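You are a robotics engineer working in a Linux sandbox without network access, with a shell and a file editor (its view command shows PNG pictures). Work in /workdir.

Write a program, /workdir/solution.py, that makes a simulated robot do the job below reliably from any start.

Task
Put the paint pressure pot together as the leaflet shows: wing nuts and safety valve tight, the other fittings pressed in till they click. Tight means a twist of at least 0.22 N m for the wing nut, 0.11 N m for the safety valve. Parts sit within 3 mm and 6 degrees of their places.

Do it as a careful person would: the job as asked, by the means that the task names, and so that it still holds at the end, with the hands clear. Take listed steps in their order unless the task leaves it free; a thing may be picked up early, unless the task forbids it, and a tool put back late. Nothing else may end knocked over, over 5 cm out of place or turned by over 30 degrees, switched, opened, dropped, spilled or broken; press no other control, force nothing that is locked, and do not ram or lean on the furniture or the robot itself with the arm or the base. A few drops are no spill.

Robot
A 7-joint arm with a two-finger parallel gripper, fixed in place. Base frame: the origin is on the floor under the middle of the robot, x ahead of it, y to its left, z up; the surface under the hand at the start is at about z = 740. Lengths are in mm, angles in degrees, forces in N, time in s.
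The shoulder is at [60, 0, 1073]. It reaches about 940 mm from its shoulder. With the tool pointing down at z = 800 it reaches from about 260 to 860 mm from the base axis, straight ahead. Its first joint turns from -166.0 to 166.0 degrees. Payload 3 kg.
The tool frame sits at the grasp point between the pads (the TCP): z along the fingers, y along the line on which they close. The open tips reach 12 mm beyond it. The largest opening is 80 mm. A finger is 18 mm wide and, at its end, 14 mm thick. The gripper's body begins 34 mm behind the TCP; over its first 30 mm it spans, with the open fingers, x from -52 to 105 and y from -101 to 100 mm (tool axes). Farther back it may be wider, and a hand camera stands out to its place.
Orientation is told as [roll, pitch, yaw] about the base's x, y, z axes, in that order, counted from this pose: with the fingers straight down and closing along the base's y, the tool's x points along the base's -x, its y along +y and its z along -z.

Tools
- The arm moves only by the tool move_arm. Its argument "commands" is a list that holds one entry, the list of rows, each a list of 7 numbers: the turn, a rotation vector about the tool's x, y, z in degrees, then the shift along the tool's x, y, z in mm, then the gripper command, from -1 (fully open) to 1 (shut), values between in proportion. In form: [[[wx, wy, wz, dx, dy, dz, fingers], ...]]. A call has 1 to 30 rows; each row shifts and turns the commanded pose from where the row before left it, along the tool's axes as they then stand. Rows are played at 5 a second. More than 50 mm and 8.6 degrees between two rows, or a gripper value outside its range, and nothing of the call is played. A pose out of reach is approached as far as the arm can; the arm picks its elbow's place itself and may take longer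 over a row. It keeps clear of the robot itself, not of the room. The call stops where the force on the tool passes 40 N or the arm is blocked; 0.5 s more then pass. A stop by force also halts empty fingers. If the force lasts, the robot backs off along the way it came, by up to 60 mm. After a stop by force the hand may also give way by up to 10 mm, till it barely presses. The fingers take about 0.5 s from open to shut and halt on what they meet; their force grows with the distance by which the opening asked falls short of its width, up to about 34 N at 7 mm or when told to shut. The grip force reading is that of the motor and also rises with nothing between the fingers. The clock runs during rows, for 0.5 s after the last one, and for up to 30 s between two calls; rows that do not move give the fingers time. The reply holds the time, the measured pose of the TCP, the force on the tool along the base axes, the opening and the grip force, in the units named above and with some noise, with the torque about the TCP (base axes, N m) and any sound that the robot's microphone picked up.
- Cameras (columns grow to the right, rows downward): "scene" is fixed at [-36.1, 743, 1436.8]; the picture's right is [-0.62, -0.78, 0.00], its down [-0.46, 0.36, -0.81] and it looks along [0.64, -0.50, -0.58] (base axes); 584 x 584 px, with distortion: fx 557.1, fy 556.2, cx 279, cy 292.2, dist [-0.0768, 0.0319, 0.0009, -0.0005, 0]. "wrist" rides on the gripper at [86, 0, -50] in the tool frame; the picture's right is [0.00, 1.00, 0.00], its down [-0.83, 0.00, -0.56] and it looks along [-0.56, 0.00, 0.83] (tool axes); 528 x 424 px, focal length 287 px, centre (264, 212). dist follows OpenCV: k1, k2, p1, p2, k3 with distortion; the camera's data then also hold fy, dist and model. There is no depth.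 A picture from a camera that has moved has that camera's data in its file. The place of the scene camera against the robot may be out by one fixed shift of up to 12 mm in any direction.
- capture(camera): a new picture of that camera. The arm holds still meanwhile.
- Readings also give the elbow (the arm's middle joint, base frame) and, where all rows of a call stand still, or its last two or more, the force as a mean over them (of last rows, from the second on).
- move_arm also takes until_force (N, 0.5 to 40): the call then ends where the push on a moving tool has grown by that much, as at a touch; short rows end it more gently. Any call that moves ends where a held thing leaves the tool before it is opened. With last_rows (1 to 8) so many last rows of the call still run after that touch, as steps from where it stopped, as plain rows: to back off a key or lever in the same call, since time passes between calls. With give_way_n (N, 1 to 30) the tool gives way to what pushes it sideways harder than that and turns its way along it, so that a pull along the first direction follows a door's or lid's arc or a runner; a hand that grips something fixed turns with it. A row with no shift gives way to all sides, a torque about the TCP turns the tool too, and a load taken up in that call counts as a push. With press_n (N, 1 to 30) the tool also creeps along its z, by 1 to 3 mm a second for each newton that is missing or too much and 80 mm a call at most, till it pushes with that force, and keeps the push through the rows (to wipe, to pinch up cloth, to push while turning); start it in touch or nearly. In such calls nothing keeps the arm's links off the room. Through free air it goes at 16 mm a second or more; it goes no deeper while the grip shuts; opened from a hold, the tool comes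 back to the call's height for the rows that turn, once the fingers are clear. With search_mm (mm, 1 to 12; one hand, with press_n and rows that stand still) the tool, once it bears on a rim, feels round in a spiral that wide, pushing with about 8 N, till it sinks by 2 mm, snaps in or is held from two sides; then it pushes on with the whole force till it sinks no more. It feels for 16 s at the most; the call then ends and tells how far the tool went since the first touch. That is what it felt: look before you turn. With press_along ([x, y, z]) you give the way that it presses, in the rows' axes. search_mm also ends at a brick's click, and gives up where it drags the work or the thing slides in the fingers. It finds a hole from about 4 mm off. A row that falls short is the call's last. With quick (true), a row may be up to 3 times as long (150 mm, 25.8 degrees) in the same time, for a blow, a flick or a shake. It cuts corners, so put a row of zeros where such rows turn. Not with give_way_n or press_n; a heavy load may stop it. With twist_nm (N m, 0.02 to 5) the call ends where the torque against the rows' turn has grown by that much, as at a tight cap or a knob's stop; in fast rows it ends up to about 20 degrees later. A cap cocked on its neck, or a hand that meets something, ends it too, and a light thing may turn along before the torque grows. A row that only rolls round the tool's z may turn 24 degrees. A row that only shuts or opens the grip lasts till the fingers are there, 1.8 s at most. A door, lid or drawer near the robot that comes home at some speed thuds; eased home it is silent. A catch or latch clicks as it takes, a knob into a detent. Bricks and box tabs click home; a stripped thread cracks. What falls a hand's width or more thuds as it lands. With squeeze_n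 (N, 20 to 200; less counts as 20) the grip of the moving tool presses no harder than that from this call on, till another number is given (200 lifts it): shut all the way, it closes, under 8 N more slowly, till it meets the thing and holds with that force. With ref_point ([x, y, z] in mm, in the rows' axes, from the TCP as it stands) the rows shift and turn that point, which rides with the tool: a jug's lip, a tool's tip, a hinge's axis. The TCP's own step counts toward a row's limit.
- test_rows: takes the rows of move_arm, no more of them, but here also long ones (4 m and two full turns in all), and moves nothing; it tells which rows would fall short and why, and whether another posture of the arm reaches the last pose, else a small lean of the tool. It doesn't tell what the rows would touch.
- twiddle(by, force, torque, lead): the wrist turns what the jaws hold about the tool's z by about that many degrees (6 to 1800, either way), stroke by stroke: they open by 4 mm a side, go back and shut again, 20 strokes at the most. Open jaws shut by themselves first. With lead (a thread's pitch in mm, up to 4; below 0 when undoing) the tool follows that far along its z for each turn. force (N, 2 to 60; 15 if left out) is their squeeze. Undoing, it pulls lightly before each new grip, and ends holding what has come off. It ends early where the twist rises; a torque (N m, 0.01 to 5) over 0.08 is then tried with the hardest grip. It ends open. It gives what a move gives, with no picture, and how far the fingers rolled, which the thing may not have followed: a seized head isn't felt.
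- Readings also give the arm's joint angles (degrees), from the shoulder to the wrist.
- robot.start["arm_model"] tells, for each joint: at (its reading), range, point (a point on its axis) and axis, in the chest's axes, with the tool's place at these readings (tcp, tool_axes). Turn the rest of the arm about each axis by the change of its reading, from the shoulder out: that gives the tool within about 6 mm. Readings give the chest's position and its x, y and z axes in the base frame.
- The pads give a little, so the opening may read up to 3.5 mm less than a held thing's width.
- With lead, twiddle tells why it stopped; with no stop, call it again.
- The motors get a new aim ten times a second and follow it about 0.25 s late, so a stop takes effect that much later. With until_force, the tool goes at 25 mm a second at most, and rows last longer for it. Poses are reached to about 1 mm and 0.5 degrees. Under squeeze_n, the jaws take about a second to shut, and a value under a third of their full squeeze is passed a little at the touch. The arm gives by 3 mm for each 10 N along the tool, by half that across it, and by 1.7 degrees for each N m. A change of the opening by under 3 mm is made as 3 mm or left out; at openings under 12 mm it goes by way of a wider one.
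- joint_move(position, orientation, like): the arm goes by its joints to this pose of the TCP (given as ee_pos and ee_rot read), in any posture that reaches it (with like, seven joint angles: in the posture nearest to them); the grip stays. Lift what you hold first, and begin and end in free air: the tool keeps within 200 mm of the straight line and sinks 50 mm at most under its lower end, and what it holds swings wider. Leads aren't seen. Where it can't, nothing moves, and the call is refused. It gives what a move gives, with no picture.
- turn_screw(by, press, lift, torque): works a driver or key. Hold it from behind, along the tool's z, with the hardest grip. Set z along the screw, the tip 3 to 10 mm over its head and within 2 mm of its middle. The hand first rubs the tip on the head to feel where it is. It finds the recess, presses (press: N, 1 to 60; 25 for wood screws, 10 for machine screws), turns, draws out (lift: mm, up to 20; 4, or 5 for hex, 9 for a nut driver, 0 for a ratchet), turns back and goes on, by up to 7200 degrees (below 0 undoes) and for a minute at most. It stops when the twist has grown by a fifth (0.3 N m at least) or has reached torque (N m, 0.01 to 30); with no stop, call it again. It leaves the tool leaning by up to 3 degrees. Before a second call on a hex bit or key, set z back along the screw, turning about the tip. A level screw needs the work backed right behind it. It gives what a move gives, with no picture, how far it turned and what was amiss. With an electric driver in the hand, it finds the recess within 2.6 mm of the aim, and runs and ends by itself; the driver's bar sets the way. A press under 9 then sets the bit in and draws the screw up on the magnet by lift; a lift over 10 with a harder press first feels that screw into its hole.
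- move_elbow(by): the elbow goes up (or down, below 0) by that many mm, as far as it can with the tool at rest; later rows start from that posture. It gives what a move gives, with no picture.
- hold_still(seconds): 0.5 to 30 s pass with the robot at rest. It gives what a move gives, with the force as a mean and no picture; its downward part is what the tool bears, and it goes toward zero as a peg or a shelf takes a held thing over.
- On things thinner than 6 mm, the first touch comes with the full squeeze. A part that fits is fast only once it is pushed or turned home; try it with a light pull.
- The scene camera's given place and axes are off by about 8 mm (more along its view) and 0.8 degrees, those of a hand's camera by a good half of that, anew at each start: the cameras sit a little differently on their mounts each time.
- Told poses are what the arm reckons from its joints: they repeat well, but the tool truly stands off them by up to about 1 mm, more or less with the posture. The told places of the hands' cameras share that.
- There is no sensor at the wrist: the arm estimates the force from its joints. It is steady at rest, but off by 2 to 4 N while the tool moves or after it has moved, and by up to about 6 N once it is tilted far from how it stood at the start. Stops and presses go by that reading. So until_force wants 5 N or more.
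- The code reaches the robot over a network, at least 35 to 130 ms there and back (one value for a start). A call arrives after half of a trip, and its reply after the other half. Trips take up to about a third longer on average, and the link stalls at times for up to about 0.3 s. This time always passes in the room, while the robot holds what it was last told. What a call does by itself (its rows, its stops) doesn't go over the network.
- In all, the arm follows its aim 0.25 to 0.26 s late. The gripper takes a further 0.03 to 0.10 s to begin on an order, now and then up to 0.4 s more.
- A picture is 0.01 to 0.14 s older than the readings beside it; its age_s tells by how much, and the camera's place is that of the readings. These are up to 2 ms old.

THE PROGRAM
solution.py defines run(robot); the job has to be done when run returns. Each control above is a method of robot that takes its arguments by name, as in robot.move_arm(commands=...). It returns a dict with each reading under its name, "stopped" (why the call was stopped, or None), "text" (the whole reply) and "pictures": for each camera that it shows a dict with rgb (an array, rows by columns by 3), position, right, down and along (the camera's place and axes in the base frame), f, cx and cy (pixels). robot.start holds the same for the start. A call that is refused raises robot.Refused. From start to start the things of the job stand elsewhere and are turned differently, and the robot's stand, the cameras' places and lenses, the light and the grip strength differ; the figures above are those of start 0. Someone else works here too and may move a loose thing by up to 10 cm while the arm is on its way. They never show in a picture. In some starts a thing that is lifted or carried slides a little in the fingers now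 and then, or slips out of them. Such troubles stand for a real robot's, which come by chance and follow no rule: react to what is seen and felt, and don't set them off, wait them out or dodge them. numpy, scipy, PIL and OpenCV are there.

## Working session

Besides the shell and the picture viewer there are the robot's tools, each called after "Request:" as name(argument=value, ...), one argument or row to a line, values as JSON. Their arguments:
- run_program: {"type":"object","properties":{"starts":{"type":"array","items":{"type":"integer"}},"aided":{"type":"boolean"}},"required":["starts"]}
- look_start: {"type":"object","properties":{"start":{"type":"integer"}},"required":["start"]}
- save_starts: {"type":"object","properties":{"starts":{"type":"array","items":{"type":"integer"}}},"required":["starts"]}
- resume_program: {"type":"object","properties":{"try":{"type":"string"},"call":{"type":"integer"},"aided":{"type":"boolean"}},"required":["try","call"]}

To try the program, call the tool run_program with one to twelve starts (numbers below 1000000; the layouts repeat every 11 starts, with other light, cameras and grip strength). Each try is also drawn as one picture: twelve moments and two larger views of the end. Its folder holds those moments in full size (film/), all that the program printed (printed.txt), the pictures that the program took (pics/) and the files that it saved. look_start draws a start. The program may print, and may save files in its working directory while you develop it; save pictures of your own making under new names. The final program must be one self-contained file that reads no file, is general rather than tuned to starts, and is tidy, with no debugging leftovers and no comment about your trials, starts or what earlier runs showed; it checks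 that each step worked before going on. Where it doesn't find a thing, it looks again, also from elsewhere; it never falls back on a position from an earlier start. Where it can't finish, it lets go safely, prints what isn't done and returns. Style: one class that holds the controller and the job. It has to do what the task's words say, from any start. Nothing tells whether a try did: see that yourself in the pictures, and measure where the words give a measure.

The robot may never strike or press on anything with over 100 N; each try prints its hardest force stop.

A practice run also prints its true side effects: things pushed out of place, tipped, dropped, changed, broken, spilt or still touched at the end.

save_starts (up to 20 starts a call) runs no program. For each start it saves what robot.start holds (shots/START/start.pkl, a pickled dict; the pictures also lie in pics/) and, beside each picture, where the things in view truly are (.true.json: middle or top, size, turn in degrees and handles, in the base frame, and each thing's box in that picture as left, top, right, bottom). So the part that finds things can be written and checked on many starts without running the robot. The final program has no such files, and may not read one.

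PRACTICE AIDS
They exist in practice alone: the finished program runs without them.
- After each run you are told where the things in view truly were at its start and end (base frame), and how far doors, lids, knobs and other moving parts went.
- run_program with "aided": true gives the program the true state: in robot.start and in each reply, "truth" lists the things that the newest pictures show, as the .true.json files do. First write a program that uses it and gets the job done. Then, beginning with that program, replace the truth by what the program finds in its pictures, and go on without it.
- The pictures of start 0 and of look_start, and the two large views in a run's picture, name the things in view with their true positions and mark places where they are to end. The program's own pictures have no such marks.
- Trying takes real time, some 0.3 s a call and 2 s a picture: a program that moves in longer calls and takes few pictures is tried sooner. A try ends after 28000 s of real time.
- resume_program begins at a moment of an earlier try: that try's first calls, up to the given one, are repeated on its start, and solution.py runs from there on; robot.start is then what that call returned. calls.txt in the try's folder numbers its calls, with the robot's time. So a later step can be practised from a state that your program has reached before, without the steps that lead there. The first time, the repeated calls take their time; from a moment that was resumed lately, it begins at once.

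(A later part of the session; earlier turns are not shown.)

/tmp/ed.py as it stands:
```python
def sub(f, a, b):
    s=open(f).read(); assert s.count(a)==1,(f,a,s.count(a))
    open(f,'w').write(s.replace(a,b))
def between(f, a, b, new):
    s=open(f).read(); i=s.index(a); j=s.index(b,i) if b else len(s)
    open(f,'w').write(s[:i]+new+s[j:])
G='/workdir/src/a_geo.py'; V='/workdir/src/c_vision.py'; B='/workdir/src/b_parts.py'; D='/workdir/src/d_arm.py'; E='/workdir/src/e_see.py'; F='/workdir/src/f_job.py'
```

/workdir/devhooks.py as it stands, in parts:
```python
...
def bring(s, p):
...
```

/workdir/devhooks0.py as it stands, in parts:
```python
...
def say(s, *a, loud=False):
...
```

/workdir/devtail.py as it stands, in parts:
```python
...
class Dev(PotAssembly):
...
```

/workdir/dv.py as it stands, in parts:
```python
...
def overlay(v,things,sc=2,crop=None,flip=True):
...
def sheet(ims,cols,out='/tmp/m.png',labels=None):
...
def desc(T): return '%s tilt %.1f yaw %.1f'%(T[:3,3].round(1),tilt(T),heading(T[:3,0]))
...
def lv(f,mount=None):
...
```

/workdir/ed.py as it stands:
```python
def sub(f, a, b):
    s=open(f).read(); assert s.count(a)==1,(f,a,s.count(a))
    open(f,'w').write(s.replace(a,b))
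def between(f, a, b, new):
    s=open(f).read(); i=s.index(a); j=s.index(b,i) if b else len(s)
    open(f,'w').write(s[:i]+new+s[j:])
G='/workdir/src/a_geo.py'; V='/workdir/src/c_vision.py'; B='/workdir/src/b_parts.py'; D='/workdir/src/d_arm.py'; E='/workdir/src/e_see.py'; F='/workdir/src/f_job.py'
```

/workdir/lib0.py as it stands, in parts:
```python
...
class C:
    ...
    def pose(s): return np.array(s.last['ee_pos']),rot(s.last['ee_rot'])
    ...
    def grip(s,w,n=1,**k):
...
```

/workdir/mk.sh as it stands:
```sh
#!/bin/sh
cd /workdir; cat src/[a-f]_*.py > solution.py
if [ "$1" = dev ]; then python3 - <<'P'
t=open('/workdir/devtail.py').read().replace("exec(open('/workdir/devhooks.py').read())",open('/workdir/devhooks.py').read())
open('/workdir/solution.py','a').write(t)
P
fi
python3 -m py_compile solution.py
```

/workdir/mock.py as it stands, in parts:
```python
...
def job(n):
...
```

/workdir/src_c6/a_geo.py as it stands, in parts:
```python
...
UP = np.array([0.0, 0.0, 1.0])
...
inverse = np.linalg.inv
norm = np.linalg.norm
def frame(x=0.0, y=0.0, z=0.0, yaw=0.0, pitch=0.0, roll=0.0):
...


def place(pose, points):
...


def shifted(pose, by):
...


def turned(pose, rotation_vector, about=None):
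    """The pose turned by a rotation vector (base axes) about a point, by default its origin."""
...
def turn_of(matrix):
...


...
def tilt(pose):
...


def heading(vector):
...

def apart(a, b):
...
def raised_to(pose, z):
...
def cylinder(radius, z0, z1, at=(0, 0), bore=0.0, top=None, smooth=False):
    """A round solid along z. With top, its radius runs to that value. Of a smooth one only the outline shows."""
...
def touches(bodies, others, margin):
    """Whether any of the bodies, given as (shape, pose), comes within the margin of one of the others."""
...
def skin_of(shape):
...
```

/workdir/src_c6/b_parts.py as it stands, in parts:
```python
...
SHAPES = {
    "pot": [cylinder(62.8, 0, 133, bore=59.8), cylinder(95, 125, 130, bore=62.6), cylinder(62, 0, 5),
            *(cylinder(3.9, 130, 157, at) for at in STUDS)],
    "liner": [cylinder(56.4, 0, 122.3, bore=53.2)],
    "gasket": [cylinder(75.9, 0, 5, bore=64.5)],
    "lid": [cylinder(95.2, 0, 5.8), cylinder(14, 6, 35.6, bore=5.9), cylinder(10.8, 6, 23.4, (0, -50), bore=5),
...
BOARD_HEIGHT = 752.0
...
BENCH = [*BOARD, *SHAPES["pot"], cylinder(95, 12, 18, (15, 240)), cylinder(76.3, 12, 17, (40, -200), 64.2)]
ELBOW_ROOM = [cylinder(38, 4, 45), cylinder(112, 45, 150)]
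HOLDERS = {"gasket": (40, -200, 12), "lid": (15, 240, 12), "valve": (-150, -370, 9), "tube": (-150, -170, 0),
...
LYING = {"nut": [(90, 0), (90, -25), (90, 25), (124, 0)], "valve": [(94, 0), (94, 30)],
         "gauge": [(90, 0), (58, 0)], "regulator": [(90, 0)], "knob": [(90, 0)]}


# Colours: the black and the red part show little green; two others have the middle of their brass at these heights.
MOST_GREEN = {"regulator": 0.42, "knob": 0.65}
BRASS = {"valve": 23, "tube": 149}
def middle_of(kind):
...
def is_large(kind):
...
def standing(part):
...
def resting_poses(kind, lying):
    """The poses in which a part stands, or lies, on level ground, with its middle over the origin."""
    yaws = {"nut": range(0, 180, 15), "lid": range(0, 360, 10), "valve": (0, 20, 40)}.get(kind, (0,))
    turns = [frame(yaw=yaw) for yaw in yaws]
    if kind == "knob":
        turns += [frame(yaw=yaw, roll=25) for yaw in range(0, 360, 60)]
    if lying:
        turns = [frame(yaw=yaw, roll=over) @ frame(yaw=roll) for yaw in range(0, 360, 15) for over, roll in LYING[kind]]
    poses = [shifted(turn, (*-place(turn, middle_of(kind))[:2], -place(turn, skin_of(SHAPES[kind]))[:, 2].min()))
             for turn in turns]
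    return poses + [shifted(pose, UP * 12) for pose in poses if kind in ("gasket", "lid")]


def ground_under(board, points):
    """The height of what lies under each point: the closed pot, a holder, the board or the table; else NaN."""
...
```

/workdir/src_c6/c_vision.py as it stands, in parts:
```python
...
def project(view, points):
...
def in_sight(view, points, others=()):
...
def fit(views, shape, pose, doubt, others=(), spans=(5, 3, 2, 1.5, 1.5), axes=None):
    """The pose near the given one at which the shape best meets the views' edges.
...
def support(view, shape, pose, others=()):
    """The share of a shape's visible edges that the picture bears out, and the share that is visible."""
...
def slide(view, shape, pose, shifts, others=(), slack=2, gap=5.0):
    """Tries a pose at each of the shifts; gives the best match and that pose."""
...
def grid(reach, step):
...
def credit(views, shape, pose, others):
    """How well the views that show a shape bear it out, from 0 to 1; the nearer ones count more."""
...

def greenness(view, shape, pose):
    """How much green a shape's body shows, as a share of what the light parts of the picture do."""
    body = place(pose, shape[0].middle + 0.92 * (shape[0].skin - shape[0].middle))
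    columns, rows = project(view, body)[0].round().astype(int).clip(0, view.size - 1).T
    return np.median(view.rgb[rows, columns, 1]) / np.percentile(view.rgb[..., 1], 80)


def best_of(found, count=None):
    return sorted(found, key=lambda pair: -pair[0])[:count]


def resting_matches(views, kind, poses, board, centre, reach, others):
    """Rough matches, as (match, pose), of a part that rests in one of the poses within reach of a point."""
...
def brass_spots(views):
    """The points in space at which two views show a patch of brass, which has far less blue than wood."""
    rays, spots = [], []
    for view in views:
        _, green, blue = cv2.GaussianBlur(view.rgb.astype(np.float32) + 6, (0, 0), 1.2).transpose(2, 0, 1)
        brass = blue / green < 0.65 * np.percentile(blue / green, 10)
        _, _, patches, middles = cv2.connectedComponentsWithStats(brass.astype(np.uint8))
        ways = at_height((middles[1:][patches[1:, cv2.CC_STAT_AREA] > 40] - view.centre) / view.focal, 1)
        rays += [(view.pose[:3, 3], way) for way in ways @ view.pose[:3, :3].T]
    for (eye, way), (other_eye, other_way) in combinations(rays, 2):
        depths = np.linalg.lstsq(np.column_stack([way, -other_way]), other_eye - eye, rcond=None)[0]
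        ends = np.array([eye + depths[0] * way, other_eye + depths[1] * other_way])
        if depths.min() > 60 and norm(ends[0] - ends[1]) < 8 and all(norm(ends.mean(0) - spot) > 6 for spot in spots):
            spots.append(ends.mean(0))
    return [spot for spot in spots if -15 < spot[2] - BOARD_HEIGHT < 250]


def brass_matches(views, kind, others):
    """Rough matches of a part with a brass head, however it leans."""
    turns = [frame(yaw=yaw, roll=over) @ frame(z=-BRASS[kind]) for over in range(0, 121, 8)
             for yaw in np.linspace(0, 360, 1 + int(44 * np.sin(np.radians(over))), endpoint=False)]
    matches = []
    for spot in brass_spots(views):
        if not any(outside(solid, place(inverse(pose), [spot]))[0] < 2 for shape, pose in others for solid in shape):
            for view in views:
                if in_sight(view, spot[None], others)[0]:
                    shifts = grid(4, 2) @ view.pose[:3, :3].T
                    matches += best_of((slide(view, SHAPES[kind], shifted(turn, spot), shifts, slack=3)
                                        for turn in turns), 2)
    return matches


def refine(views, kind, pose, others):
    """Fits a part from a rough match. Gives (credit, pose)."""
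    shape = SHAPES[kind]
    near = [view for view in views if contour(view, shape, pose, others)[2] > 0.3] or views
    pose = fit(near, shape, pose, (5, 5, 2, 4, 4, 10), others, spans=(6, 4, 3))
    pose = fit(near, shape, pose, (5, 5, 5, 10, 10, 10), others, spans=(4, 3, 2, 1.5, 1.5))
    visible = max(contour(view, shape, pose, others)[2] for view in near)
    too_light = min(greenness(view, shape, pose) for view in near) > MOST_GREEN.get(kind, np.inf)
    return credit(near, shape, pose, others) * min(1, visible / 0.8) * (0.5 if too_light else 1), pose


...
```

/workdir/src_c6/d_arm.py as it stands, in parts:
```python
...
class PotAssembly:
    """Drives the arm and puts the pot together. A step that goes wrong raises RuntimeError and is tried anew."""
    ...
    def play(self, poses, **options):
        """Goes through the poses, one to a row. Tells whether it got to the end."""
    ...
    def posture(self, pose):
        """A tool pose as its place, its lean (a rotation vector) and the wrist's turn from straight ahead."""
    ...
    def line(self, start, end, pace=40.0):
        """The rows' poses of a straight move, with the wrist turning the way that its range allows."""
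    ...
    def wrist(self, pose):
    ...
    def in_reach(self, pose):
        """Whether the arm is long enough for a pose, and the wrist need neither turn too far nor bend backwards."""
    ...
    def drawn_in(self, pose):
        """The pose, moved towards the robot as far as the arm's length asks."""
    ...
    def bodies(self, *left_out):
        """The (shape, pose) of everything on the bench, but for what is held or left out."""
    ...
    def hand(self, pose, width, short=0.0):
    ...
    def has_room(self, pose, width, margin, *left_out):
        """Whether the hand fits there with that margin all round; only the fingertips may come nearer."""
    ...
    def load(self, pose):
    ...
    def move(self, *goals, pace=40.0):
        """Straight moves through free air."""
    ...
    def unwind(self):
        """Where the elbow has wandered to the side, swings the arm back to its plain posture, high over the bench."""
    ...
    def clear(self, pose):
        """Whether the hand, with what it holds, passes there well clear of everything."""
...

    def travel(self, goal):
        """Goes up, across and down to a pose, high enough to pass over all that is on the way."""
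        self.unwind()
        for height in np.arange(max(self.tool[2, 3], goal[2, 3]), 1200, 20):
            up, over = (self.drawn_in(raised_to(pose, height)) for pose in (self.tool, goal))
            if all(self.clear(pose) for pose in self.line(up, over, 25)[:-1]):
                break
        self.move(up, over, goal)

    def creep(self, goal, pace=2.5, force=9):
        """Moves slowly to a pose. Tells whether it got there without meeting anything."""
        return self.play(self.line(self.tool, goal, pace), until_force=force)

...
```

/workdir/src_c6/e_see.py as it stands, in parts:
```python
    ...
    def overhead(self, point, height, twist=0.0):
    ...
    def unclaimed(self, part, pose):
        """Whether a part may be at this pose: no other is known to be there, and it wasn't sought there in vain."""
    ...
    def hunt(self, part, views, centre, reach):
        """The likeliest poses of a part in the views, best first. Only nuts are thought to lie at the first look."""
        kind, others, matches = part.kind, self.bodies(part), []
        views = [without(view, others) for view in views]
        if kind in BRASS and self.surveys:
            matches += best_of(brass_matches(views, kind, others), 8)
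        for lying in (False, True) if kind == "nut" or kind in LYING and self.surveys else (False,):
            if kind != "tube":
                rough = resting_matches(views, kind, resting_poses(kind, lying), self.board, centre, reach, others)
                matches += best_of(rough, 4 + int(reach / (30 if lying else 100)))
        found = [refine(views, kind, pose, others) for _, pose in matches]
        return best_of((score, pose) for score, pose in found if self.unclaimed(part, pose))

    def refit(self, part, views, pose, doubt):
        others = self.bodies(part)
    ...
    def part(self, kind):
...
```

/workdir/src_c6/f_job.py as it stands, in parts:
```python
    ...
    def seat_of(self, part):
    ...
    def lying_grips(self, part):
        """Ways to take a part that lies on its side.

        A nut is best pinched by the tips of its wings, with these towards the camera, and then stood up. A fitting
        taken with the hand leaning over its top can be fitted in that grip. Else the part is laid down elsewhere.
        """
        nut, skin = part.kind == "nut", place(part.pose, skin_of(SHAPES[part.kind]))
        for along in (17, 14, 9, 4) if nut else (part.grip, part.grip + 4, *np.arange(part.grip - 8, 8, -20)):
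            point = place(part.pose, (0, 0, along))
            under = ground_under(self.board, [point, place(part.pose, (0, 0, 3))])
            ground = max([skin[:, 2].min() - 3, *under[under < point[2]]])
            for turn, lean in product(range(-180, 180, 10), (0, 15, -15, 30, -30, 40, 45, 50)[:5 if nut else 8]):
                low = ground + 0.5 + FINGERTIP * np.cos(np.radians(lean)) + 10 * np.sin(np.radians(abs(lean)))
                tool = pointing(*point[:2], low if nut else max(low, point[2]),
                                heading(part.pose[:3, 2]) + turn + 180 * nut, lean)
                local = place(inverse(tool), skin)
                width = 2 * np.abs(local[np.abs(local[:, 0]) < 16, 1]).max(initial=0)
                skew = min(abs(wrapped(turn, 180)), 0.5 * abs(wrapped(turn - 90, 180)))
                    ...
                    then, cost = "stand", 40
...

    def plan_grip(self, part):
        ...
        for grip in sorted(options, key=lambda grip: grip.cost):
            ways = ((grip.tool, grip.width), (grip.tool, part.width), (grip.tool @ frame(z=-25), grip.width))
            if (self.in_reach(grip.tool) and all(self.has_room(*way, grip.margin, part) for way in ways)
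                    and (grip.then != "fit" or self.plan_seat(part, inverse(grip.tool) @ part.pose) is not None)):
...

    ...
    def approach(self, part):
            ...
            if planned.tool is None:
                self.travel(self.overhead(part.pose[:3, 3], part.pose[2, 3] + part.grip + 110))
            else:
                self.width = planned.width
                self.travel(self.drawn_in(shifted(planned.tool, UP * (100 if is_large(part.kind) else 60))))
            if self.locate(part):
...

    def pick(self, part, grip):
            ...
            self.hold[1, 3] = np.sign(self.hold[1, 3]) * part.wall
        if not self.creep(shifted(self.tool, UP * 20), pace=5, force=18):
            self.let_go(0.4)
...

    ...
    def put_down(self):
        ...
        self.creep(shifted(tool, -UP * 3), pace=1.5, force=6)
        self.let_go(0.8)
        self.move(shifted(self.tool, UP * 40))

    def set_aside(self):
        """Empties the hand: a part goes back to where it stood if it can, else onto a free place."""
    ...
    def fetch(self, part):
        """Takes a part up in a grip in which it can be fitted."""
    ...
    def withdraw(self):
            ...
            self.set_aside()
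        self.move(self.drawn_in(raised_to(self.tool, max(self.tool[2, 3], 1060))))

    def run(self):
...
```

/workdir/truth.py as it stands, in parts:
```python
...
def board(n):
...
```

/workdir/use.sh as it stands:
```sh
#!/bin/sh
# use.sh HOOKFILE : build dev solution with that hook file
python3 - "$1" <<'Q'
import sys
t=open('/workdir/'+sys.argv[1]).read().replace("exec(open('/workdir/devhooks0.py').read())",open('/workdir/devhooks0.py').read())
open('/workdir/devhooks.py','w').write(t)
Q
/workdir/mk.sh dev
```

```bash
cd /workdir && cp ed.py /tmp/ed.py && cat > /tmp/e1.py <<'E'
exec(open('/tmp/ed.py').read())
between(V,'def brass_matches','def refine','''def brass_matches(views, kind, others):
    """Rough matches of a part with a brass head, however it leans."""
    turns = [frame(yaw=yaw, roll=over) @ frame(z=-BRASS[kind]) for over in range(0, 121, 6)
             for yaw in np.linspace(0, 360, 1 + int(60 * np.sin(np.radians(over))), endpoint=False)]
    matches = []
    for spot in brass_spots(views):
        seeing = [(view, grid(4, 2) @ view.pose[:3, :3].T) for view in views if in_sight(view, spot[None], others)[0]]
        if seeing and not touches([([cylinder(0.1, 0, 0.1)], frame(*spot))], others, 2):
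            poses = [shifted(turn, spot) for turn in turns if spot[2] + turn[2, 3] > BOARD_HEIGHT - 20]
            matches += best_of(((np.mean([slide(view, SHAPES[kind], pose, shifts, slack=3)[0]
                                          for view, shifts in seeing]), pose) for pose in poses), 3)
    return matches


''')
sub(B,'''"gauge": [(90, 0), (58, 0)], "regulator": [(90, 0)], "knob": [(90, 0)]}

''','''"tube": [(87.4, 0)], "gauge": [(90, 0), (58, 0)], "regulator": [(90, 0)], "knob": [(90, 0)]}
''')
sub(B,'''        turns = [frame(yaw=yaw, roll=over) @ frame(yaw=roll) for yaw in range(0, 360, 15) for over, roll in LYING[kind]]
''','''        turns = [frame(yaw=yaw, roll=over) @ frame(yaw=roll)
                 for yaw in range(0, 360, 5 if kind == "tube" else 15) for over, roll in LYING[kind]]
''')
sub(B,'ELBOW_ROOM =','''FLANGE, UNDER_FLANGE = [cylinder(102, 125, 163)], [cylinder(107, 0, 125, bore=63)]
ELBOW_ROOM =''')
sub(E,'''            if kind != "tube":
                rough = resting_matches(views, kind, resting_poses(kind, lying), self.board, centre, reach, others)
                matches += best_of(rough, 4 + int(reach / (30 if lying else 100)))
''','''            rough = resting_matches(views, kind, resting_poses(kind, lying), self.board, centre, reach, others)
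            matches += best_of(rough, 4 + int(reach / (30 if lying else 100)))
''')
sub(E,'''        return best_of((score, pose) for score, pose in found if self.unclaimed(part, pose))
''','''        return best_of((score, pose) for score, pose in found if self.unclaimed(part, pose)
                       and not touches([(SHAPES[kind], shifted(pose, 4 * UP))], others[:1], -3))
''')
between(D,'    def travel(self','    def creep','''    def way_out(self, pose):
        """The way, from a pose on, by which the hand and what it holds get out from under the pot's flange."""
        def meets(shape, tool, margin):
            return touches(self.hand(tool, self.opening) + self.load(tool), [(shape, self.pot.pose)], margin)

        way, away = [pose], frame(yaw=heading(pose[:3, 3] - self.pot.pose[:3, 3]))[:3, 0]
        while meets(UNDER_FLANGE, way[-1], 0):
            way.append(shifted(way[-1], 8 * (away if meets(FLANGE, shifted(way[-1], 8 * UP), 5) else UP)))
        return way

    def travel(self, goal):
        """Goes up, across and down to a pose, high enough to pass over all that is on the way."""
        self.play(self.way_out(self.tool)[1:], until_force=15)
        self.unwind()
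        way_in = self.way_out(goal)[::-1]
        for height in np.arange(max(self.tool[2, 3], way_in[0][2, 3]), 1200, 20):
            up, over = (self.drawn_in(raised_to(pose, height)) for pose in (self.tool, way_in[0]))
            if all(self.clear(pose) for pose in self.line(up, over, 25)[:-1]):
                break
        self.move(up, over, *way_in)

''')
sub(F,"self.travel(self.drawn_in(shifted(planned.tool, UP * (100 if is_large(part.kind) else 60))))","self.travel(self.drawn_in(planned.tool @ frame(z=-100 if is_large(part.kind) else -60)))")
sub(F,"            ways = ((grip.tool, grip.width), (grip.tool, part.width), (grip.tool @ frame(z=-25), grip.width))\n","            ways = [(grip.tool, part.width), *((grip.tool @ frame(z=-back), grip.width) for back in (0, 25, 60))]\n")
sub(F,'''        self.move(self.drawn_in(raised_to(self.tool, max(self.tool[2, 3], 1060))))
''','''        if self.board is not None:
            self.travel(self.drawn_in(raised_to(self.tool, max(self.tool[2, 3], 1060))))
''')
E
python3 /tmp/e1.py && ./mk.sh && for a in "034_start69 tube 630 -20 170 159 161 163" "034_start69 tube 706 145 600 166 168 170 172" "034_start69 tube 706 145 600 175 177 179 181" "034_start69 tube 624 48 20 183" "034_start68 tube 680 -125 170 133 135 137" "034_start68 tube 756 45 600 142 144 146 148" "034_start68 tube 756 45 600 163 165 167 169"; do python3 t17.py $a; done; ls runs/033_start62/v0*|tail -12
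```

```text
true [624.0, 48.0, 761.0] 87 -146.0 10s [('0.36', [1.0, -0.0, 10.0], 90), ('0.28', [-7.0, 61.0, 5.0], 87), ('0.27', [-10.0, 55.0, 0.0], 84), ('0.16', [7.0, -78.0, 77.0], 4)] 3
true [624.0, 48.0, 761.0] 87 -146.0 17s [('0.42', [3.0, 3.0, -3.0], 87), ('0.38', [1.0, -17.0, 74.0], 2), ('0.36', [-167.0, -114.0, -12.0], 87), ('0.33', [202.0, 695.0, -17.0], 84)] 1
true [624.0, 48.0, 761.0] 87 -146.0 22s [('0.55', [-3.0, 1.0, -3.0], 87), ('0.53', [0.0, 2.0, -1.0], 87), ('0.53', [0.0, 2.0, -1.0], 87), ('0.52', [0.0, 2.0, -2.0], 87)] 2
true [624.0, 48.0, 761.0] 87 -146.0 1s [('0.47', [1.0, 2.0, -2.0], 86), ('0.47', [-1.0, 3.0, -3.0], 88), ('0.06', [8.0, -14.0, 77.0], 3)] 0
true [736.0, -63.0, 761.0] 87 118.0 10s [('0.46', [0.0, -1.0, 1.0], 88), ('0.45', [0.0, -1.0, 1.0], 88), ('0.45', [-0.0, -1.0, 1.0], 88), ('0.32', [-220.0, 69.0, -14.0], 88)] 1
true [736.0, -63.0, 761.0] 87 118.0 18s [('0.46', [-1.0, -0.0, -0.0], 85), ('0.46', [-1.0, -0.0, -0.0], 84), ('0.46', [-0.0, -0.0, 1.0], 87), ('0.46', [-0.0, -0.0, 0.0], 87)] 2
true [736.0, -63.0, 761.0] 87 118.0 17s [('0.31', [-231.0, 349.0, -12.0], 88), ('0.28', [-232.0, 344.0, -15.0], 86), ('0.26', [-232.0, 250.0, -14.0], 85), ('0.21', [161.0, -129.0, 4.0], 92)] 0
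runs/033_start62/v0279.pkl
runs/033_start62/v0281.pkl
runs/033_start62/v0283.pkl
runs/033_start62/v0295.pkl
runs/033_start62/v0297.pkl
runs/033_start62/v0299.pkl
runs/033_start62/v0301.pkl
runs/033_start62/v0303.pkl
runs/033_start62/v0305.pkl
runs/033_start62/v0307.pkl
runs/033_start62/v0309.pkl
runs/033_start62/v0311.pkl
```

```bash
cd /workdir && cat > t23.py <<'E'
from dv import *
exec(open("src/d_arm.py").read()+open("src/e_see.py").read()+open("src/f_job.py").read())
V=[lv(f'runs/034_start69/v{int(n):04d}.pkl') for n in (159,161,163,183,177,179)]; p=V[-1].p
s=PotAssembly.__new__(PotAssembly); s.board=p['board']; s.held=None; s.surveys=1; s.bare_spots=[]
L=[Record(kind=k,pose=T) for k,T in p['things']]; s.pot,s.parts=L[0],L[1:]; part=s.part('tube'); part.pose=None
P=frame(624,48,761,-146-30+360-0,0,0)
best=None
R=frame(yaw=-176.5,roll=87.4); P=shifted(R,np.array([624,48,761])-R[:3,:3]@middle_of('tube'))
others=s.bodies(part)
Q=fit(V,SHAPES['tube'],P,(5,5,5,5,5,5),others); print(desc(Q),place(Q,middle_of('tube')),[np.round(support(v,SHAPES['tube'],Q,others),2).tolist() for v in V])
sheet([overlay(v,[(SHAPES['tube'],Q)],5,(place(Q,(0,0,z)),250),flip=False) for z in (150,35) for v in (V[0],V[1],V[3])],3)
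E
python3 t23.py
```

```text
[630.3 -35.2 753.4] tilt 86.1 yaw -176.0 [624.35  49.91 759.2 ] [[0.49, 0.99], [0.43, 0.98], [0.71, 0.51], [0.47, 1.0], [0.5, 0.97], [0.6, 0.94]]
```

View /tmp/m.png

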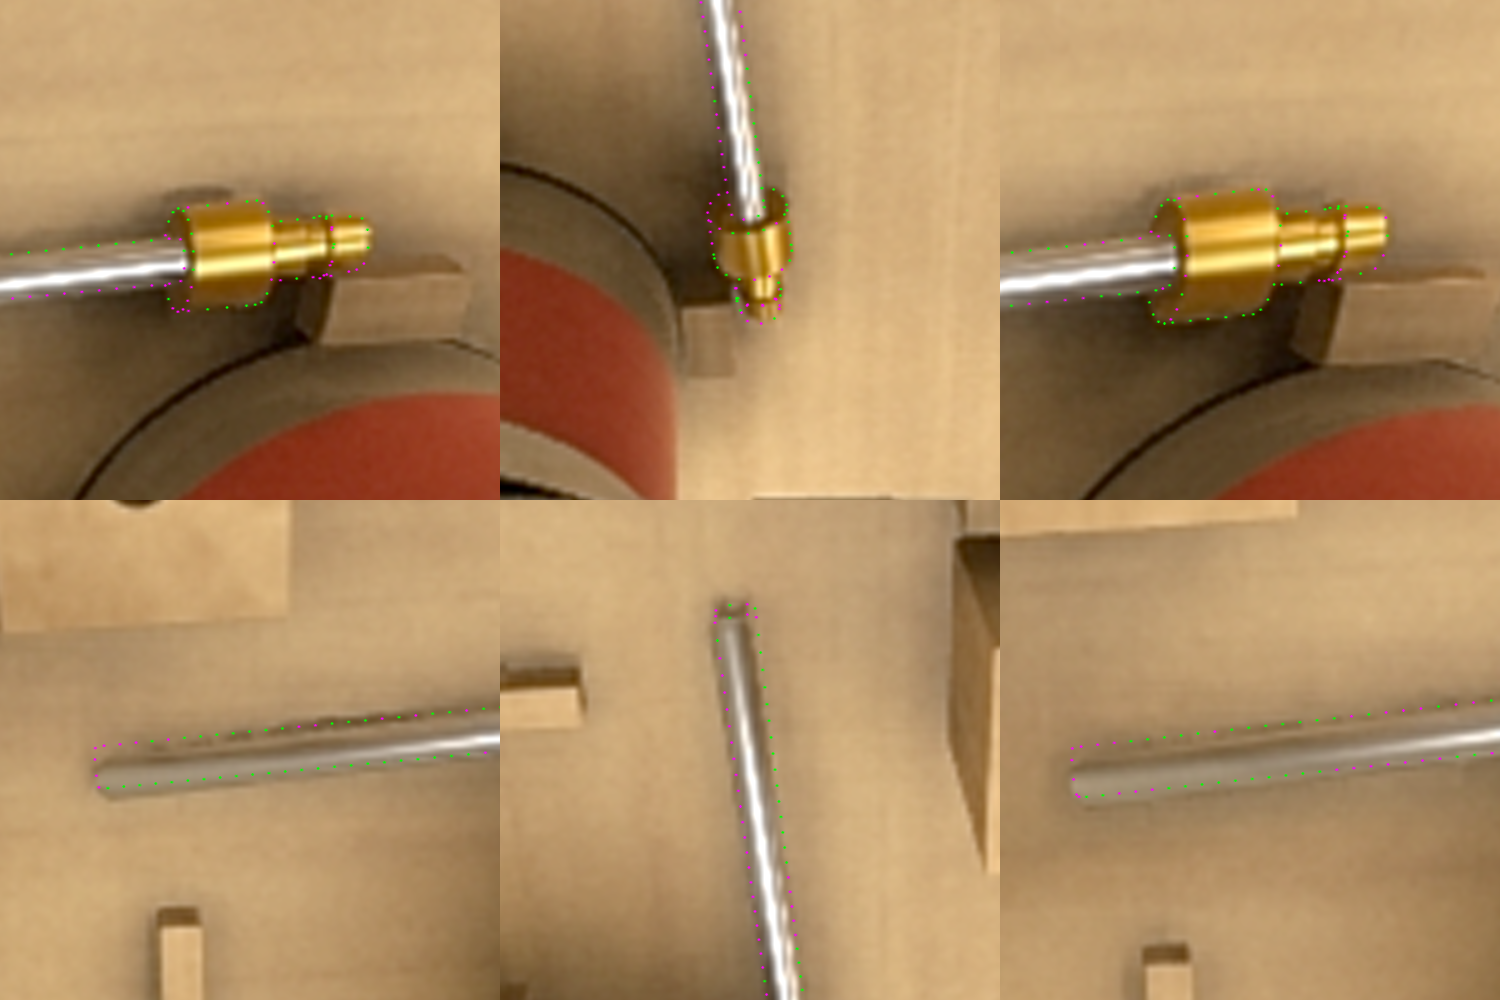

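```bash
cd /workdir && cat > /tmp/e2.py <<'E'
exec(open('/tmp/ed.py').read())
between(V,'def greenness','def best_of','''def blueness(view):
    """How much blue each pixel shows for its green, as a share of what wood does."""
    if "blue" not in view.maps:
        _, green, blue = cv2.GaussianBlur(view.rgb.astype(np.float32) + 6, (0, 0), 1.2).transpose(2, 0, 1)
        view.maps["blue"] = blue / green / np.percentile(blue / green, 10)
    return view.maps["blue"]


def colour_credit(view, kind, pose):
    """By how much the colour of a part's body speaks for it or against it."""
    body = SHAPES[kind][0]
    pixels = project(view, place(pose, body.middle + 0.92 * (body.skin - body.middle)))[0]
    pixels = tuple(pixels.round().astype(int).clip(0, view.size - 1).T[::-1])
    if kind in BRASS:
        return 1.25 if np.median(blueness(view)[pixels]) < 0.8 else 0.5
    green = view.rgb[..., 1]
    return 1.0 if np.median(green[pixels]) < MOST_GREEN.get(kind, 9) * np.percentile(green, 80) else 0.5


''')
sub(V,'''        _, green, blue = cv2.GaussianBlur(view.rgb.astype(np.float32) + 6, (0, 0), 1.2).transpose(2, 0, 1)
        brass = blue / green < 0.65 * np.percentile(blue / green, 10)
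        _, _, patches, middles = cv2.connectedComponentsWithStats(brass.astype(np.uint8))
''','''        _, _, patches, middles = cv2.connectedComponentsWithStats((blueness(view) < 0.65).astype(np.uint8))
''')
sub(V,'''    too_light = min(greenness(view, shape, pose) for view in near) > MOST_GREEN.get(kind, np.inf)
    return credit(near, shape, pose, others) * min(1, visible / 0.8) * (0.5 if too_light else 1), pose
''','''    colour = max(colour_credit(view, kind, pose) for view in near)
    return credit(near, shape, pose, others) * min(1, visible / 0.8) * colour, pose
''')
E
python3 /tmp/e2.py && ./mk.sh && grep -h "hunt \(valve\|tube\)\|look_for\|DROP" runs/033_start6*/log.txt | cut -c1-100 | head -20; for a in "034_start69 tube 630 -20 170 159 161 163" "034_start69 tube 706 145 600 166 168 170 172" "034_start69 tube 624 48 20 183" "034_start68 tube 680 -125 170 133 135 137"  "034_start68 tube 756 45 600 163 165 167 169" "034_start69 valve 600 -150 170 95 97 99" "034_start69 valve 663 -145 20 101"; do python3 t17.py $a; done
```

```text
[92] DROP valve [640.2 253.1 894.6] t169.2 y-104.5
[100] hunt valve [0.49, 0.48, 0.48, 0.48, 0.27, 0.26]
[100] look_for valve [625.  258.7 766.6] t97.1 y-79.2 ERR [-0.9  0.5  0.5] (true t95 y-85.0)
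[102] hunt valve [0.6, 0.47, 0.25, 0.24, 0.21, 0.21]
[115] hunt valve [0.55, 0.44, 0.32, 0.32, 0.24, 0.18]
[153] DROP tube [ 499.4  393.9 1009.1] t173.8 y-104.9
[161] hunt tube [0.4, 0.31, 0.29, 0.28, 0.24, 0.23]
[161] look_for tube [571.  387.7 794.1] t100.3 y132.6 ERR [157.9  76.7 -27.1] (true t53 y-50.0)
[163] hunt tube [0.31, 0.29, 0.27, 0.26, 0.21, 0.18]
[167] hunt tube [0.37, 0.35, 0.32, 0.3, 0.28, 0.25]
[175] hunt tube [0.56, 0.38, 0.37, 0.36, 0.35, 0.34]
[175] look_for tube [698.9 179.7 753.2] t2.2 y-0.0 ERR [ 226.8 -186.8   32.6] (true t53 y-50.0)
[177] hunt tube [0.25, 0.23, 0.22, 0.2, 0.13, 0.13]
[181] hunt tube [0.37, 0.32, 0.32, 0.31, 0.28, 0.27]
[189] hunt tube [0.34, 0.33, 0.33, 0.33, 0.31, 0.3]
[189] TROUBLE in look_for the tube doesn't show anywhere
[198] hunt tube [0.46, 0.38, 0.38, 0.37, 0.35, 0.35]
[200] hunt tube [0.35, 0.35, 0.21, 0.17, 0.16, 0.1]
[211] hunt tube [0.25, 0.07, 0.07, 0.0, 0.0, 0.0]
[213] hunt tube [0.59, 0.34, 0.34, 0.33, 0.13, 0.03]
true [624.0, 48.0, 761.0] 87 -146.0 8s [('0.45', [1.0, -0.0, 10.0], 90), ('0.14', [-7.0, 61.0, 5.0], 87), ('0.14', [-10.0, 55.0, 0.0], 84), ('0.08', [7.0, -78.0, 77.0], 4)] 3
true [624.0, 48.0, 761.0] 87 -146.0 15s [('0.53', [3.0, 3.0, -3.0], 87), ('0.19', [1.0, -17.0, 74.0], 2), ('0.18', [-167.0, -114.0, -12.0], 87), ('0.17', [202.0, 695.0, -17.0], 84)] 1
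true [624.0, 48.0, 761.0] 87 -146.0 0s [('0.59', [1.0, 2.0, -2.0], 86), ('0.59', [-1.0, 3.0, -3.0], 88), ('0.03', [8.0, -14.0, 77.0], 3)] 0
true [736.0, -63.0, 761.0] 87 118.0 9s [('0.57', [0.0, -1.0, 1.0], 88), ('0.57', [0.0, -1.0, 1.0], 88), ('0.56', [-0.0, -1.0, 1.0], 88), ('0.16', [-220.0, 69.0, -14.0], 88)] 1
true [736.0, -63.0, 761.0] 87 118.0 16s [('0.16', [-231.0, 349.0, -12.0], 88), ('0.14', [-232.0, 344.0, -15.0], 86), ('0.13', [-232.0, 250.0, -14.0], 85), ('0.10', [161.0, -129.0, 4.0], 92)] 0
true [660.0, -123.0, 763.0] 90 7.0 14s [('0.56', [0.0, 2.0, -0.0], 91), ('0.53', [1.0, 2.0, -0.0], 92), ('0.49', [1.0, 2.0, -0.0], 93), ('0.49', [1.0, 2.0, 0.0], 90)] 2
true [660.0, -123.0, 763.0] 90 7.0 1s [('0.76', [0.0, 1.0, -2.0], 92), ('0.44', [2.0, -11.0, 0.0], 90), ('0.44', [2.0, -11.0, 0.0], 90), ('0.31', [2.0, -5.0, 7.0], 6)] 0
```

```bash
cd /workdir && cat > mock3.py <<'E'
"""kinematic run of fetch+bring for fallen parts, with collision checks: mock3.py seed count kind layouts..."""
from mock import *
import collections
class Sim(PotAssembly):
    def look(s): return Record(tool=s.tool)
    def locate(s,p): return True
    def look_at_hold(s,v): pass
    def look_at_pot(s,v): pass
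    def unwind(s): pass
    def look_for(s,p): raise RuntimeError('lost')
    def set_fingers(s,w):
        s.width=w; p=s.target
        if w==p.shut and not s.held:
            loc=place(inverse(s.tool)@p.pose,skin_of(SHAPES[p.kind])); y=loc[(abs(loc[:,0])<10)&(loc[:,2]<12.3),1]
            s.opening=p.width if s.grip.then=='fit' else np.ptp(y) if len(y) else 0
        else: s.opening=w
    def pick(s,p,g):
        s.grip=g; s.trail.append(g.then+'%.0f'%norm(s.posture(g.tool)[3:6])); super().pick(p,g)
    def let_go(s,share):
        p=s.held; super().let_go(share)
        if tilt(p.pose)>45:
            L=resting_poses(p.kind,True); P=max(L,key=lambda P:P[:3,2]@p.pose[:3,2]); c=place(p.pose,middle_of(p.kind)); p.pose=shifted(P,(*c[:2],752))
    def play(s,poses,until_force=None,**k):
        if not s.held: s.opening=s.width
        for T in poses:
            n=1+int(apart(s.tool,T)/10); A=s.tool; r=turn_of(T@inverse(A))
            if not s.in_reach(T) and norm(s.wrist(T)[:3,3]-s.shoulder)>719: s.hits.add('reach@'+sys._getframe(2).f_code.co_name)
            for f in np.linspace(0,1,n+1)[1:]:
                Q=shifted(turned(A,f*r),f*(T-A)[:3,3]); B=s.bodies(s.target)
                what='hand' if touches(s.hand(Q,s.opening),B,-.2) else 'load' if touches(s.load(shifted(Q,UP*1.0)),B,-.5) else None
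                if what:
                    if until_force and not s.held or until_force and T[2,3]<A[2,3]: return False
                    fr=sys._getframe(1); names=[]
                    while fr and len(names)<3: names.append(fr.f_code.co_name); fr=fr.f_back
                    s.hits.add(what+'@'+'<'.join(names))
                s.tool=Q
        return True
rng=np.random.default_rng(int(sys.argv[1])); kind=sys.argv[3]; tally=collections.Counter()
for n in map(int,sys.argv[4:]):
  for k in range(int(sys.argv[2])):
    s=job(n); s.__class__=Sim; s.hits=set(); s.trail=[]
    for p in s.parts:
        if p.kind==kind: break
        p.pose=s.seat_of(p); p.placed=True
    s.target=p; a=place(inverse(s.board),(p.pose if p.pose is not None else s.board@frame(-170,300))[:3,3]); 
    while True:
        P=resting_poses(kind,kind in LYING and (kind!='knob' or rng.random()<.5)); c=a*rng.uniform(.3,1)+rng.normal(0,50,3); c=place(s.board,c*(1,1,0)); c[2]=ground_under(s.board,[c])[0]
        T=shifted(P[rng.integers(len(P))],c); p.pose=None
        if np.isfinite(c[2]) and c[2]<760 and not touches([(SHAPES[kind],shifted(T,UP*1.5))],s.bodies(),1): break
    p.pose=T; s.tool=s.overhead(s.board[:3,3],1100); t0=time.time(); res='ok'
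    try: s.fetch(p); s.bring(p)
    except RuntimeError as e: res=str(e)
    tally[res if not s.hits else 'hit']+=1
    if res!='ok' or s.hits or len(s.trail)>2: print(n,place(inverse(s.board),c)[:2],'t%.0f h%.0f'%(tilt(T),heading((inverse(s.board)@T)[:3,2])),s.trail,res,s.hits or '','%.0fs'%(time.time()-t0),flush=True)
print(kind,dict(tally))
E
(timeout 560 python3 mock3.py 1 3 tube 0 1 2 3 4 5 6 7 8 9 10 > /tmp/a.txt 2>&1 & timeout 560 python3 mock3.py 1 3 regulator 0 1 2 3 4 5 6 7 8 9 10 > /tmp/b.txt 2>&1; wait); cat /tmp/a.txt /tmp/b.txt | cut -c1-200
```

```text
0 [-58. -95.] t87 h-5 [] the hand can't get at the tube  15s
1 [-133. -104.] t87 h-165 ['lay0', 'fit50'] ok {'reach@pick'} 7s
1 [-116. -122.] t87 h-85 [] the hand can't get at the tube  14s
2 [-148. -126.] t87 h15 [] the hand can't get at the tube  12s
3 [ -81. -117.] t87 h175 [] the hand can't get at the tube  16s
4 [ -91. -120.] t87 h-65 ['lay30', 'fit50'] ok {'reach@pick'} 12s
4 [ -90. -132.] t87 h5 ['lay15', 'fit50'] ok {'load@travel<put_down<fetch', 'reach@pick', 'load@move<travel<put_down'} 13s
5 [ -57. -151.] t87 h85 ['lay15', 'fit50'] ok {'hand@creep<pick<pick', 'hand@travel<put_down<fetch'} 12s
5 [ -52. -104.] t87 h10 [] the hand can't get at the tube  15s
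6 [ -94. -156.] t87 h140 ['lay15', 'fit50'] ok {'load@travel<put_down<fetch', 'load@move<travel<put_down'} 7s
6 [ -39. -114.] t87 h-0 [] the hand can't get at the tube  16s
6 [-92. -77.] t87 h150 [] the hand can't get at the tube  15s
7 [-129.   18.] t87 h-100 ['lay30', 'fit40'] ok {'hand@creep<pick<pick', 'hand@travel<put_down<fetch'} 4s
7 [-87. -46.] t87 h-30 [] the hand can't get at the tube  16s
8 [ -94. -101.] t87 h20 [] the hand can't get at the tube  13s
8 [-118. -113.] t87 h95 [] the hand can't get at the tube  13s
8 [-104. -113.] t87 h-165 [] the hand can't get at the tube  11s
9 [ -85. -170.] t87 h-95 ['lay15', 'fit50'] ok {'hand@creep<pick<pick'} 9s
9 [-70. -92.] t87 h-35 ['lay15', 'fit40'] ok {'hand@creep<pick<pick'} 7s
10 [ -39. -132.] t87 h5 [] the hand can't get at the tube  12s
tube {"the hand can't get at the tube": 12, 'ok': 13, 'hit': 8}
0 [ -58. -138.] t90 h-15 ['lay40', 'fit50'] ok {'hand@creep<pick<pick'} 9s
0 [ -47. -118.] t90 h180 ['lay15', 'fit50'] ok {'hand@creep<pick<pick', 'hand@move<put_down<fetch'} 4s
1 [ -79. -104.] t90 h75 ['lay15', 'fit50'] ok {'hand@creep<pick<pick'} 4s
1 [ -63. -105.] t90 h60 [] the hand can't get at the regulator  8s
1 [ -97. -180.] t90 h-75 ['lay0', 'fit50'] ok {'load@move<travel<put_down'} 4s
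2 [-107.  -38.] t90 h15 [] the hand can't get at the regulator  7s
2 [ -71. -102.] t90 h75 ['lay30', 'fit45'] ok {'hand@move<travel<put_down', 'hand@travel<put_down<fetch'} 5s
3 [-62. -75.] t90 h-165 [] the hand can't get at the regulator {'hand@move<travel<approach'} 7s
3 [ -51. -105.] t90 h105 ['lay30', 'fit50'] ok {'hand@creep<pick<pick', 'hand@travel<put_down<fetch'} 9s
4 [-63. -86.] t90 h60 ['lay30', 'fit50'] ok {'hand@creep<pick<pick', 'hand@travel<put_down<fetch'} 9s
5 [  49. -136.] t90 h-165 ['lay15', 'fit50'] ok {'hand@move<put_down<fetch'} 3s
5 [ 32. -93.] t90 h-165 [] the hand can't get at the regulator  6s
6 [-101. -230.] t90 h90 [] the hand can't get at the regulator  6s
8 [ -19. -125.] t90 h-135 ['lay15', 'fit40'] ok {'hand@creep<pick<pick'} 6s
8 [ -81. -103.] t90 h150 [] the hand can't get at the regulator {'hand@move<travel<approach'} 7s
9 [ -90. -166.] t90 h-0 ['lay45', 'fit45'] ok {'load@travel<put_down<fetch'} 10s
9 [ -57. -175.] t90 h120 ['lay45', 'fit45'] ok {'hand@creep<pick<pick'} 7s
10 [ -49. -137.] t90 h-165 [] the hand can't get at the regulator {'hand@move<travel<approach'} 4s
regulator {'hit': 14, 'ok': 15, "the hand can't get at the regulator": 4}
```

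```bash
cd /workdir && cat > /tmp/e3.py <<'E'
exec(open('/tmp/ed.py').read())
sub(F,'''            ways = [(grip.tool, part.width), *((grip.tool @ frame(z=-back), grip.width) for back in (0, 25, 60))]
            if (self.in_reach(grip.tool) and all(self.has_room(*way, grip.margin, part) for way in ways)
''','''            way = [grip.tool, grip.tool @ frame(z=-25), grip.tool @ frame(z=-60), lifted(part, grip.tool)]
            if (all(self.in_reach(pose) and self.has_room(pose, grip.width, grip.margin, part) for pose in way)
                    and self.has_room(grip.tool, part.width, grip.margin, part)
''')
sub(F,"if not self.creep(shifted(self.tool, UP * 20), pace=5, force=18):","if not self.creep(lifted(part, self.tool), pace=5, force=18):")
open(B,'a').write('''

def lifted(part, tool):
    """Where the tool goes first with a part: straight up if it stands, maybe in a holder; else back the way it came."""
    return shifted(tool, UP * 20) if standing(part) else tool @ frame(z=-45)
''')
sub(F,'''        self.let_go(0.8)
        self.move(shifted(self.tool, UP * 40))
''','''        self.let_go(0.8)
        self.move(self.tool @ frame(z=-40))
''')
sub(F,"self.travel(self.overhead(part.pose[:3, 3], part.pose[2, 3] + part.grip + 110))","self.travel(self.overhead(part.pose[:3, 3], max(part.pose[2, 3] + part.grip + 110, 940)))")
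sub(F,"(part.grip, part.grip + 4, *np.arange(part.grip - 8, 8, -20))","(part.grip, part.grip + 4, *np.arange(6, part.grip - 5, 15))")
sub(F,"np.abs(local[:, 0]) < 16","np.abs(local[:, 0]) < 14")
between(D,'    def way_out','    def travel','''    def way_out(self, pose):
        """The way, from a pose on, by which the hand and what it holds get out from under the pot's flange."""
        def meets(tool, others, margin):
            return touches(self.hand(tool, self.opening, margin) + self.load(tool), others, margin)

        way, outward = [pose], heading(pose[:3, 3] - self.pot.pose[:3, 3])
        steps = [6 * UP, *(frame(yaw=outward + aside, pitch=-rise)[:3, 0] * 6
                           for aside in (0, 40, -40, 70, -70) for rise in (45, 0))]
        while meets(way[-1], [(UNDER_FLANGE, self.pot.pose)], 0):
            way.append(next((shifted(way[-1], step) for margin in (5, 2, 0) for step in steps
                             if not meets(shifted(way[-1], step), self.bodies(), margin)), shifted(way[-1], steps[2])))
        return way

''')
sub(B,'FLANGE, UNDER_FLANGE = [cylinder(102, 125, 163)], [cylinder(107, 0, 125, bore=63)]','UNDER_FLANGE = [cylinder(107, 0, 125, bore=63)]')
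E
python3 /tmp/e3.py; ./mk.sh; (timeout 560 python3 mock3.py 1 3 tube 0 1 2 3 4 5 6 7 8 9 10 > /tmp/a.txt 2>&1 & timeout 560 python3 mock3.py 1 3 regulator 0 1 2 3 4 5 6 7 8 9 10 > /tmp/b.txt 2>&1; wait); cat /tmp/a.txt /tmp/b.txt | cut -c1-200
```

```text
0 [-58. -95.] t87 h-5 [] the hand can't get at the tube  21s
1 [-116. -122.] t87 h-85 ['lay15'] there is no free place on the board {'load@creep<pick<pick'} 22s
2 [ -44. -240.] t87 h-85 ['fit40'] ok {'load@creep<pick<pick'} 3s
3 [ -81. -117.] t87 h175 [] the hand can't get at the tube  18s
4 [ -90. -132.] t87 h5 ['lay15', 'fit50'] ok {'load@move<travel<put_down', 'load@creep<pick<pick', 'load@travel<put_down<fetch'} 10s
5 [ -52. -104.] t87 h10 [] the hand can't get at the tube  19s
6 [ -39. -114.] t87 h-0 [] the hand can't get at the tube  21s
6 [-92. -77.] t87 h150 [] the hand can't get at the tube  22s
8 [ -94. -101.] t87 h20 [] the hand can't get at the tube  13s
8 [-118. -113.] t87 h95 [] the hand can't get at the tube  14s
8 [-104. -113.] t87 h-165 [] the hand can't get at the tube  13s
9 [ -85. -170.] t87 h-95 [] the hand can't get at the tube  14s
10 [ -39. -132.] t87 h5 [] the hand can't get at the tube  12s
tube {"the hand can't get at the tube": 10, 'ok': 20, 'hit': 3}
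0 [ -47. -118.] t90 h180 ['lay15', 'fit50'] ok {'hand@move<put_down<fetch'} 3s
3 [-62. -75.] t90 h-165 [] the hand can't get at the regulator  8s
5 [ 32. -93.] t90 h-165 [] the hand can't get at the regulator  7s
6 [-101. -230.] t90 h90 [] the hand can't get at the regulator  6s
8 [ -81. -103.] t90 h150 [] the hand can't get at the regulator  6s
10 [ -49. -137.] t90 h-165 [] the hand can't get at the regulator  4s
regulator {'ok': 27, 'hit': 1, "the hand can't get at the regulator": 5}
```

```bash
cd /workdir && cat > devhooks_fall.py <<'E'
exec(open('/workdir/devhooks0.py').read())
DROPS = {'liner': 1, 'gasket': 1, 'lid': 1, 'valve': 0, 'tube': 1, 'gauge': 1, 'regulator': 1, 'knob': 2}
SKIPS = ('nut', 'valve')
_bring = Dev.bring
def bring(s, p):
    if DROPS.get(p.kind) and p.on != p.kind:
        DROPS[p.kind] -= 1; s.dropping = p
    return _bring(s, p)
Dev.bring = bring
_rows = PotAssembly.rows
def rows(s, poses):
    R = _rows(s, poses); p = getattr(s, 'dropping', None)
    if p is not None and len(R) > 6:
        s.dropping = None; rng = np.random.default_rng(s.robot.n + int(time.time()))
        k = int(rng.integers(0, max(1, min(len(R) - 5, int(.6 * len(R))))))
        for r in R[k:k + 3]: r[6] = 1 - (s.opening + 0.6 * p.spare) / 40
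        s.say('DROP', p.kind, 'row', k, 'of', len(R), place(inverse(s.board), poses[k][:3, 3]))
    return R
Dev.rows = rows
_asm = Dev.assemble
def assemble2(s, p):
    if p.kind in SKIPS:
        if p.kind == 'nut' and not p.done: s.fake = getattr(s, 'fake', []) + [(SHAPES['nut'], s.seat_of(p))]
        return
    s.tries = getattr(s, 'tries', {}); s.tries[p.kind] = s.tries.get(p.kind, 0) + 1
    if s.tries[p.kind] > 4 + (p.kind == 'knob') and p.kind != 'lid':
        if s.held: s.set_aside()
        return s.say('GIVE UP', p.kind, loud=True)
    if p.kind == 'knob' and not s.part('regulator').done: return
    _asm(s, p)
Dev.assemble = assemble2
_room = PotAssembly.has_room
Dev.has_room = lambda s, pose, width, margin, *a: _room(s, pose, width, margin, *a) and not touches(s.hand(pose, width, margin), getattr(s, 'fake', []), margin)
E
./use.sh devhooks_fall.py
```

```text
(no output)
```

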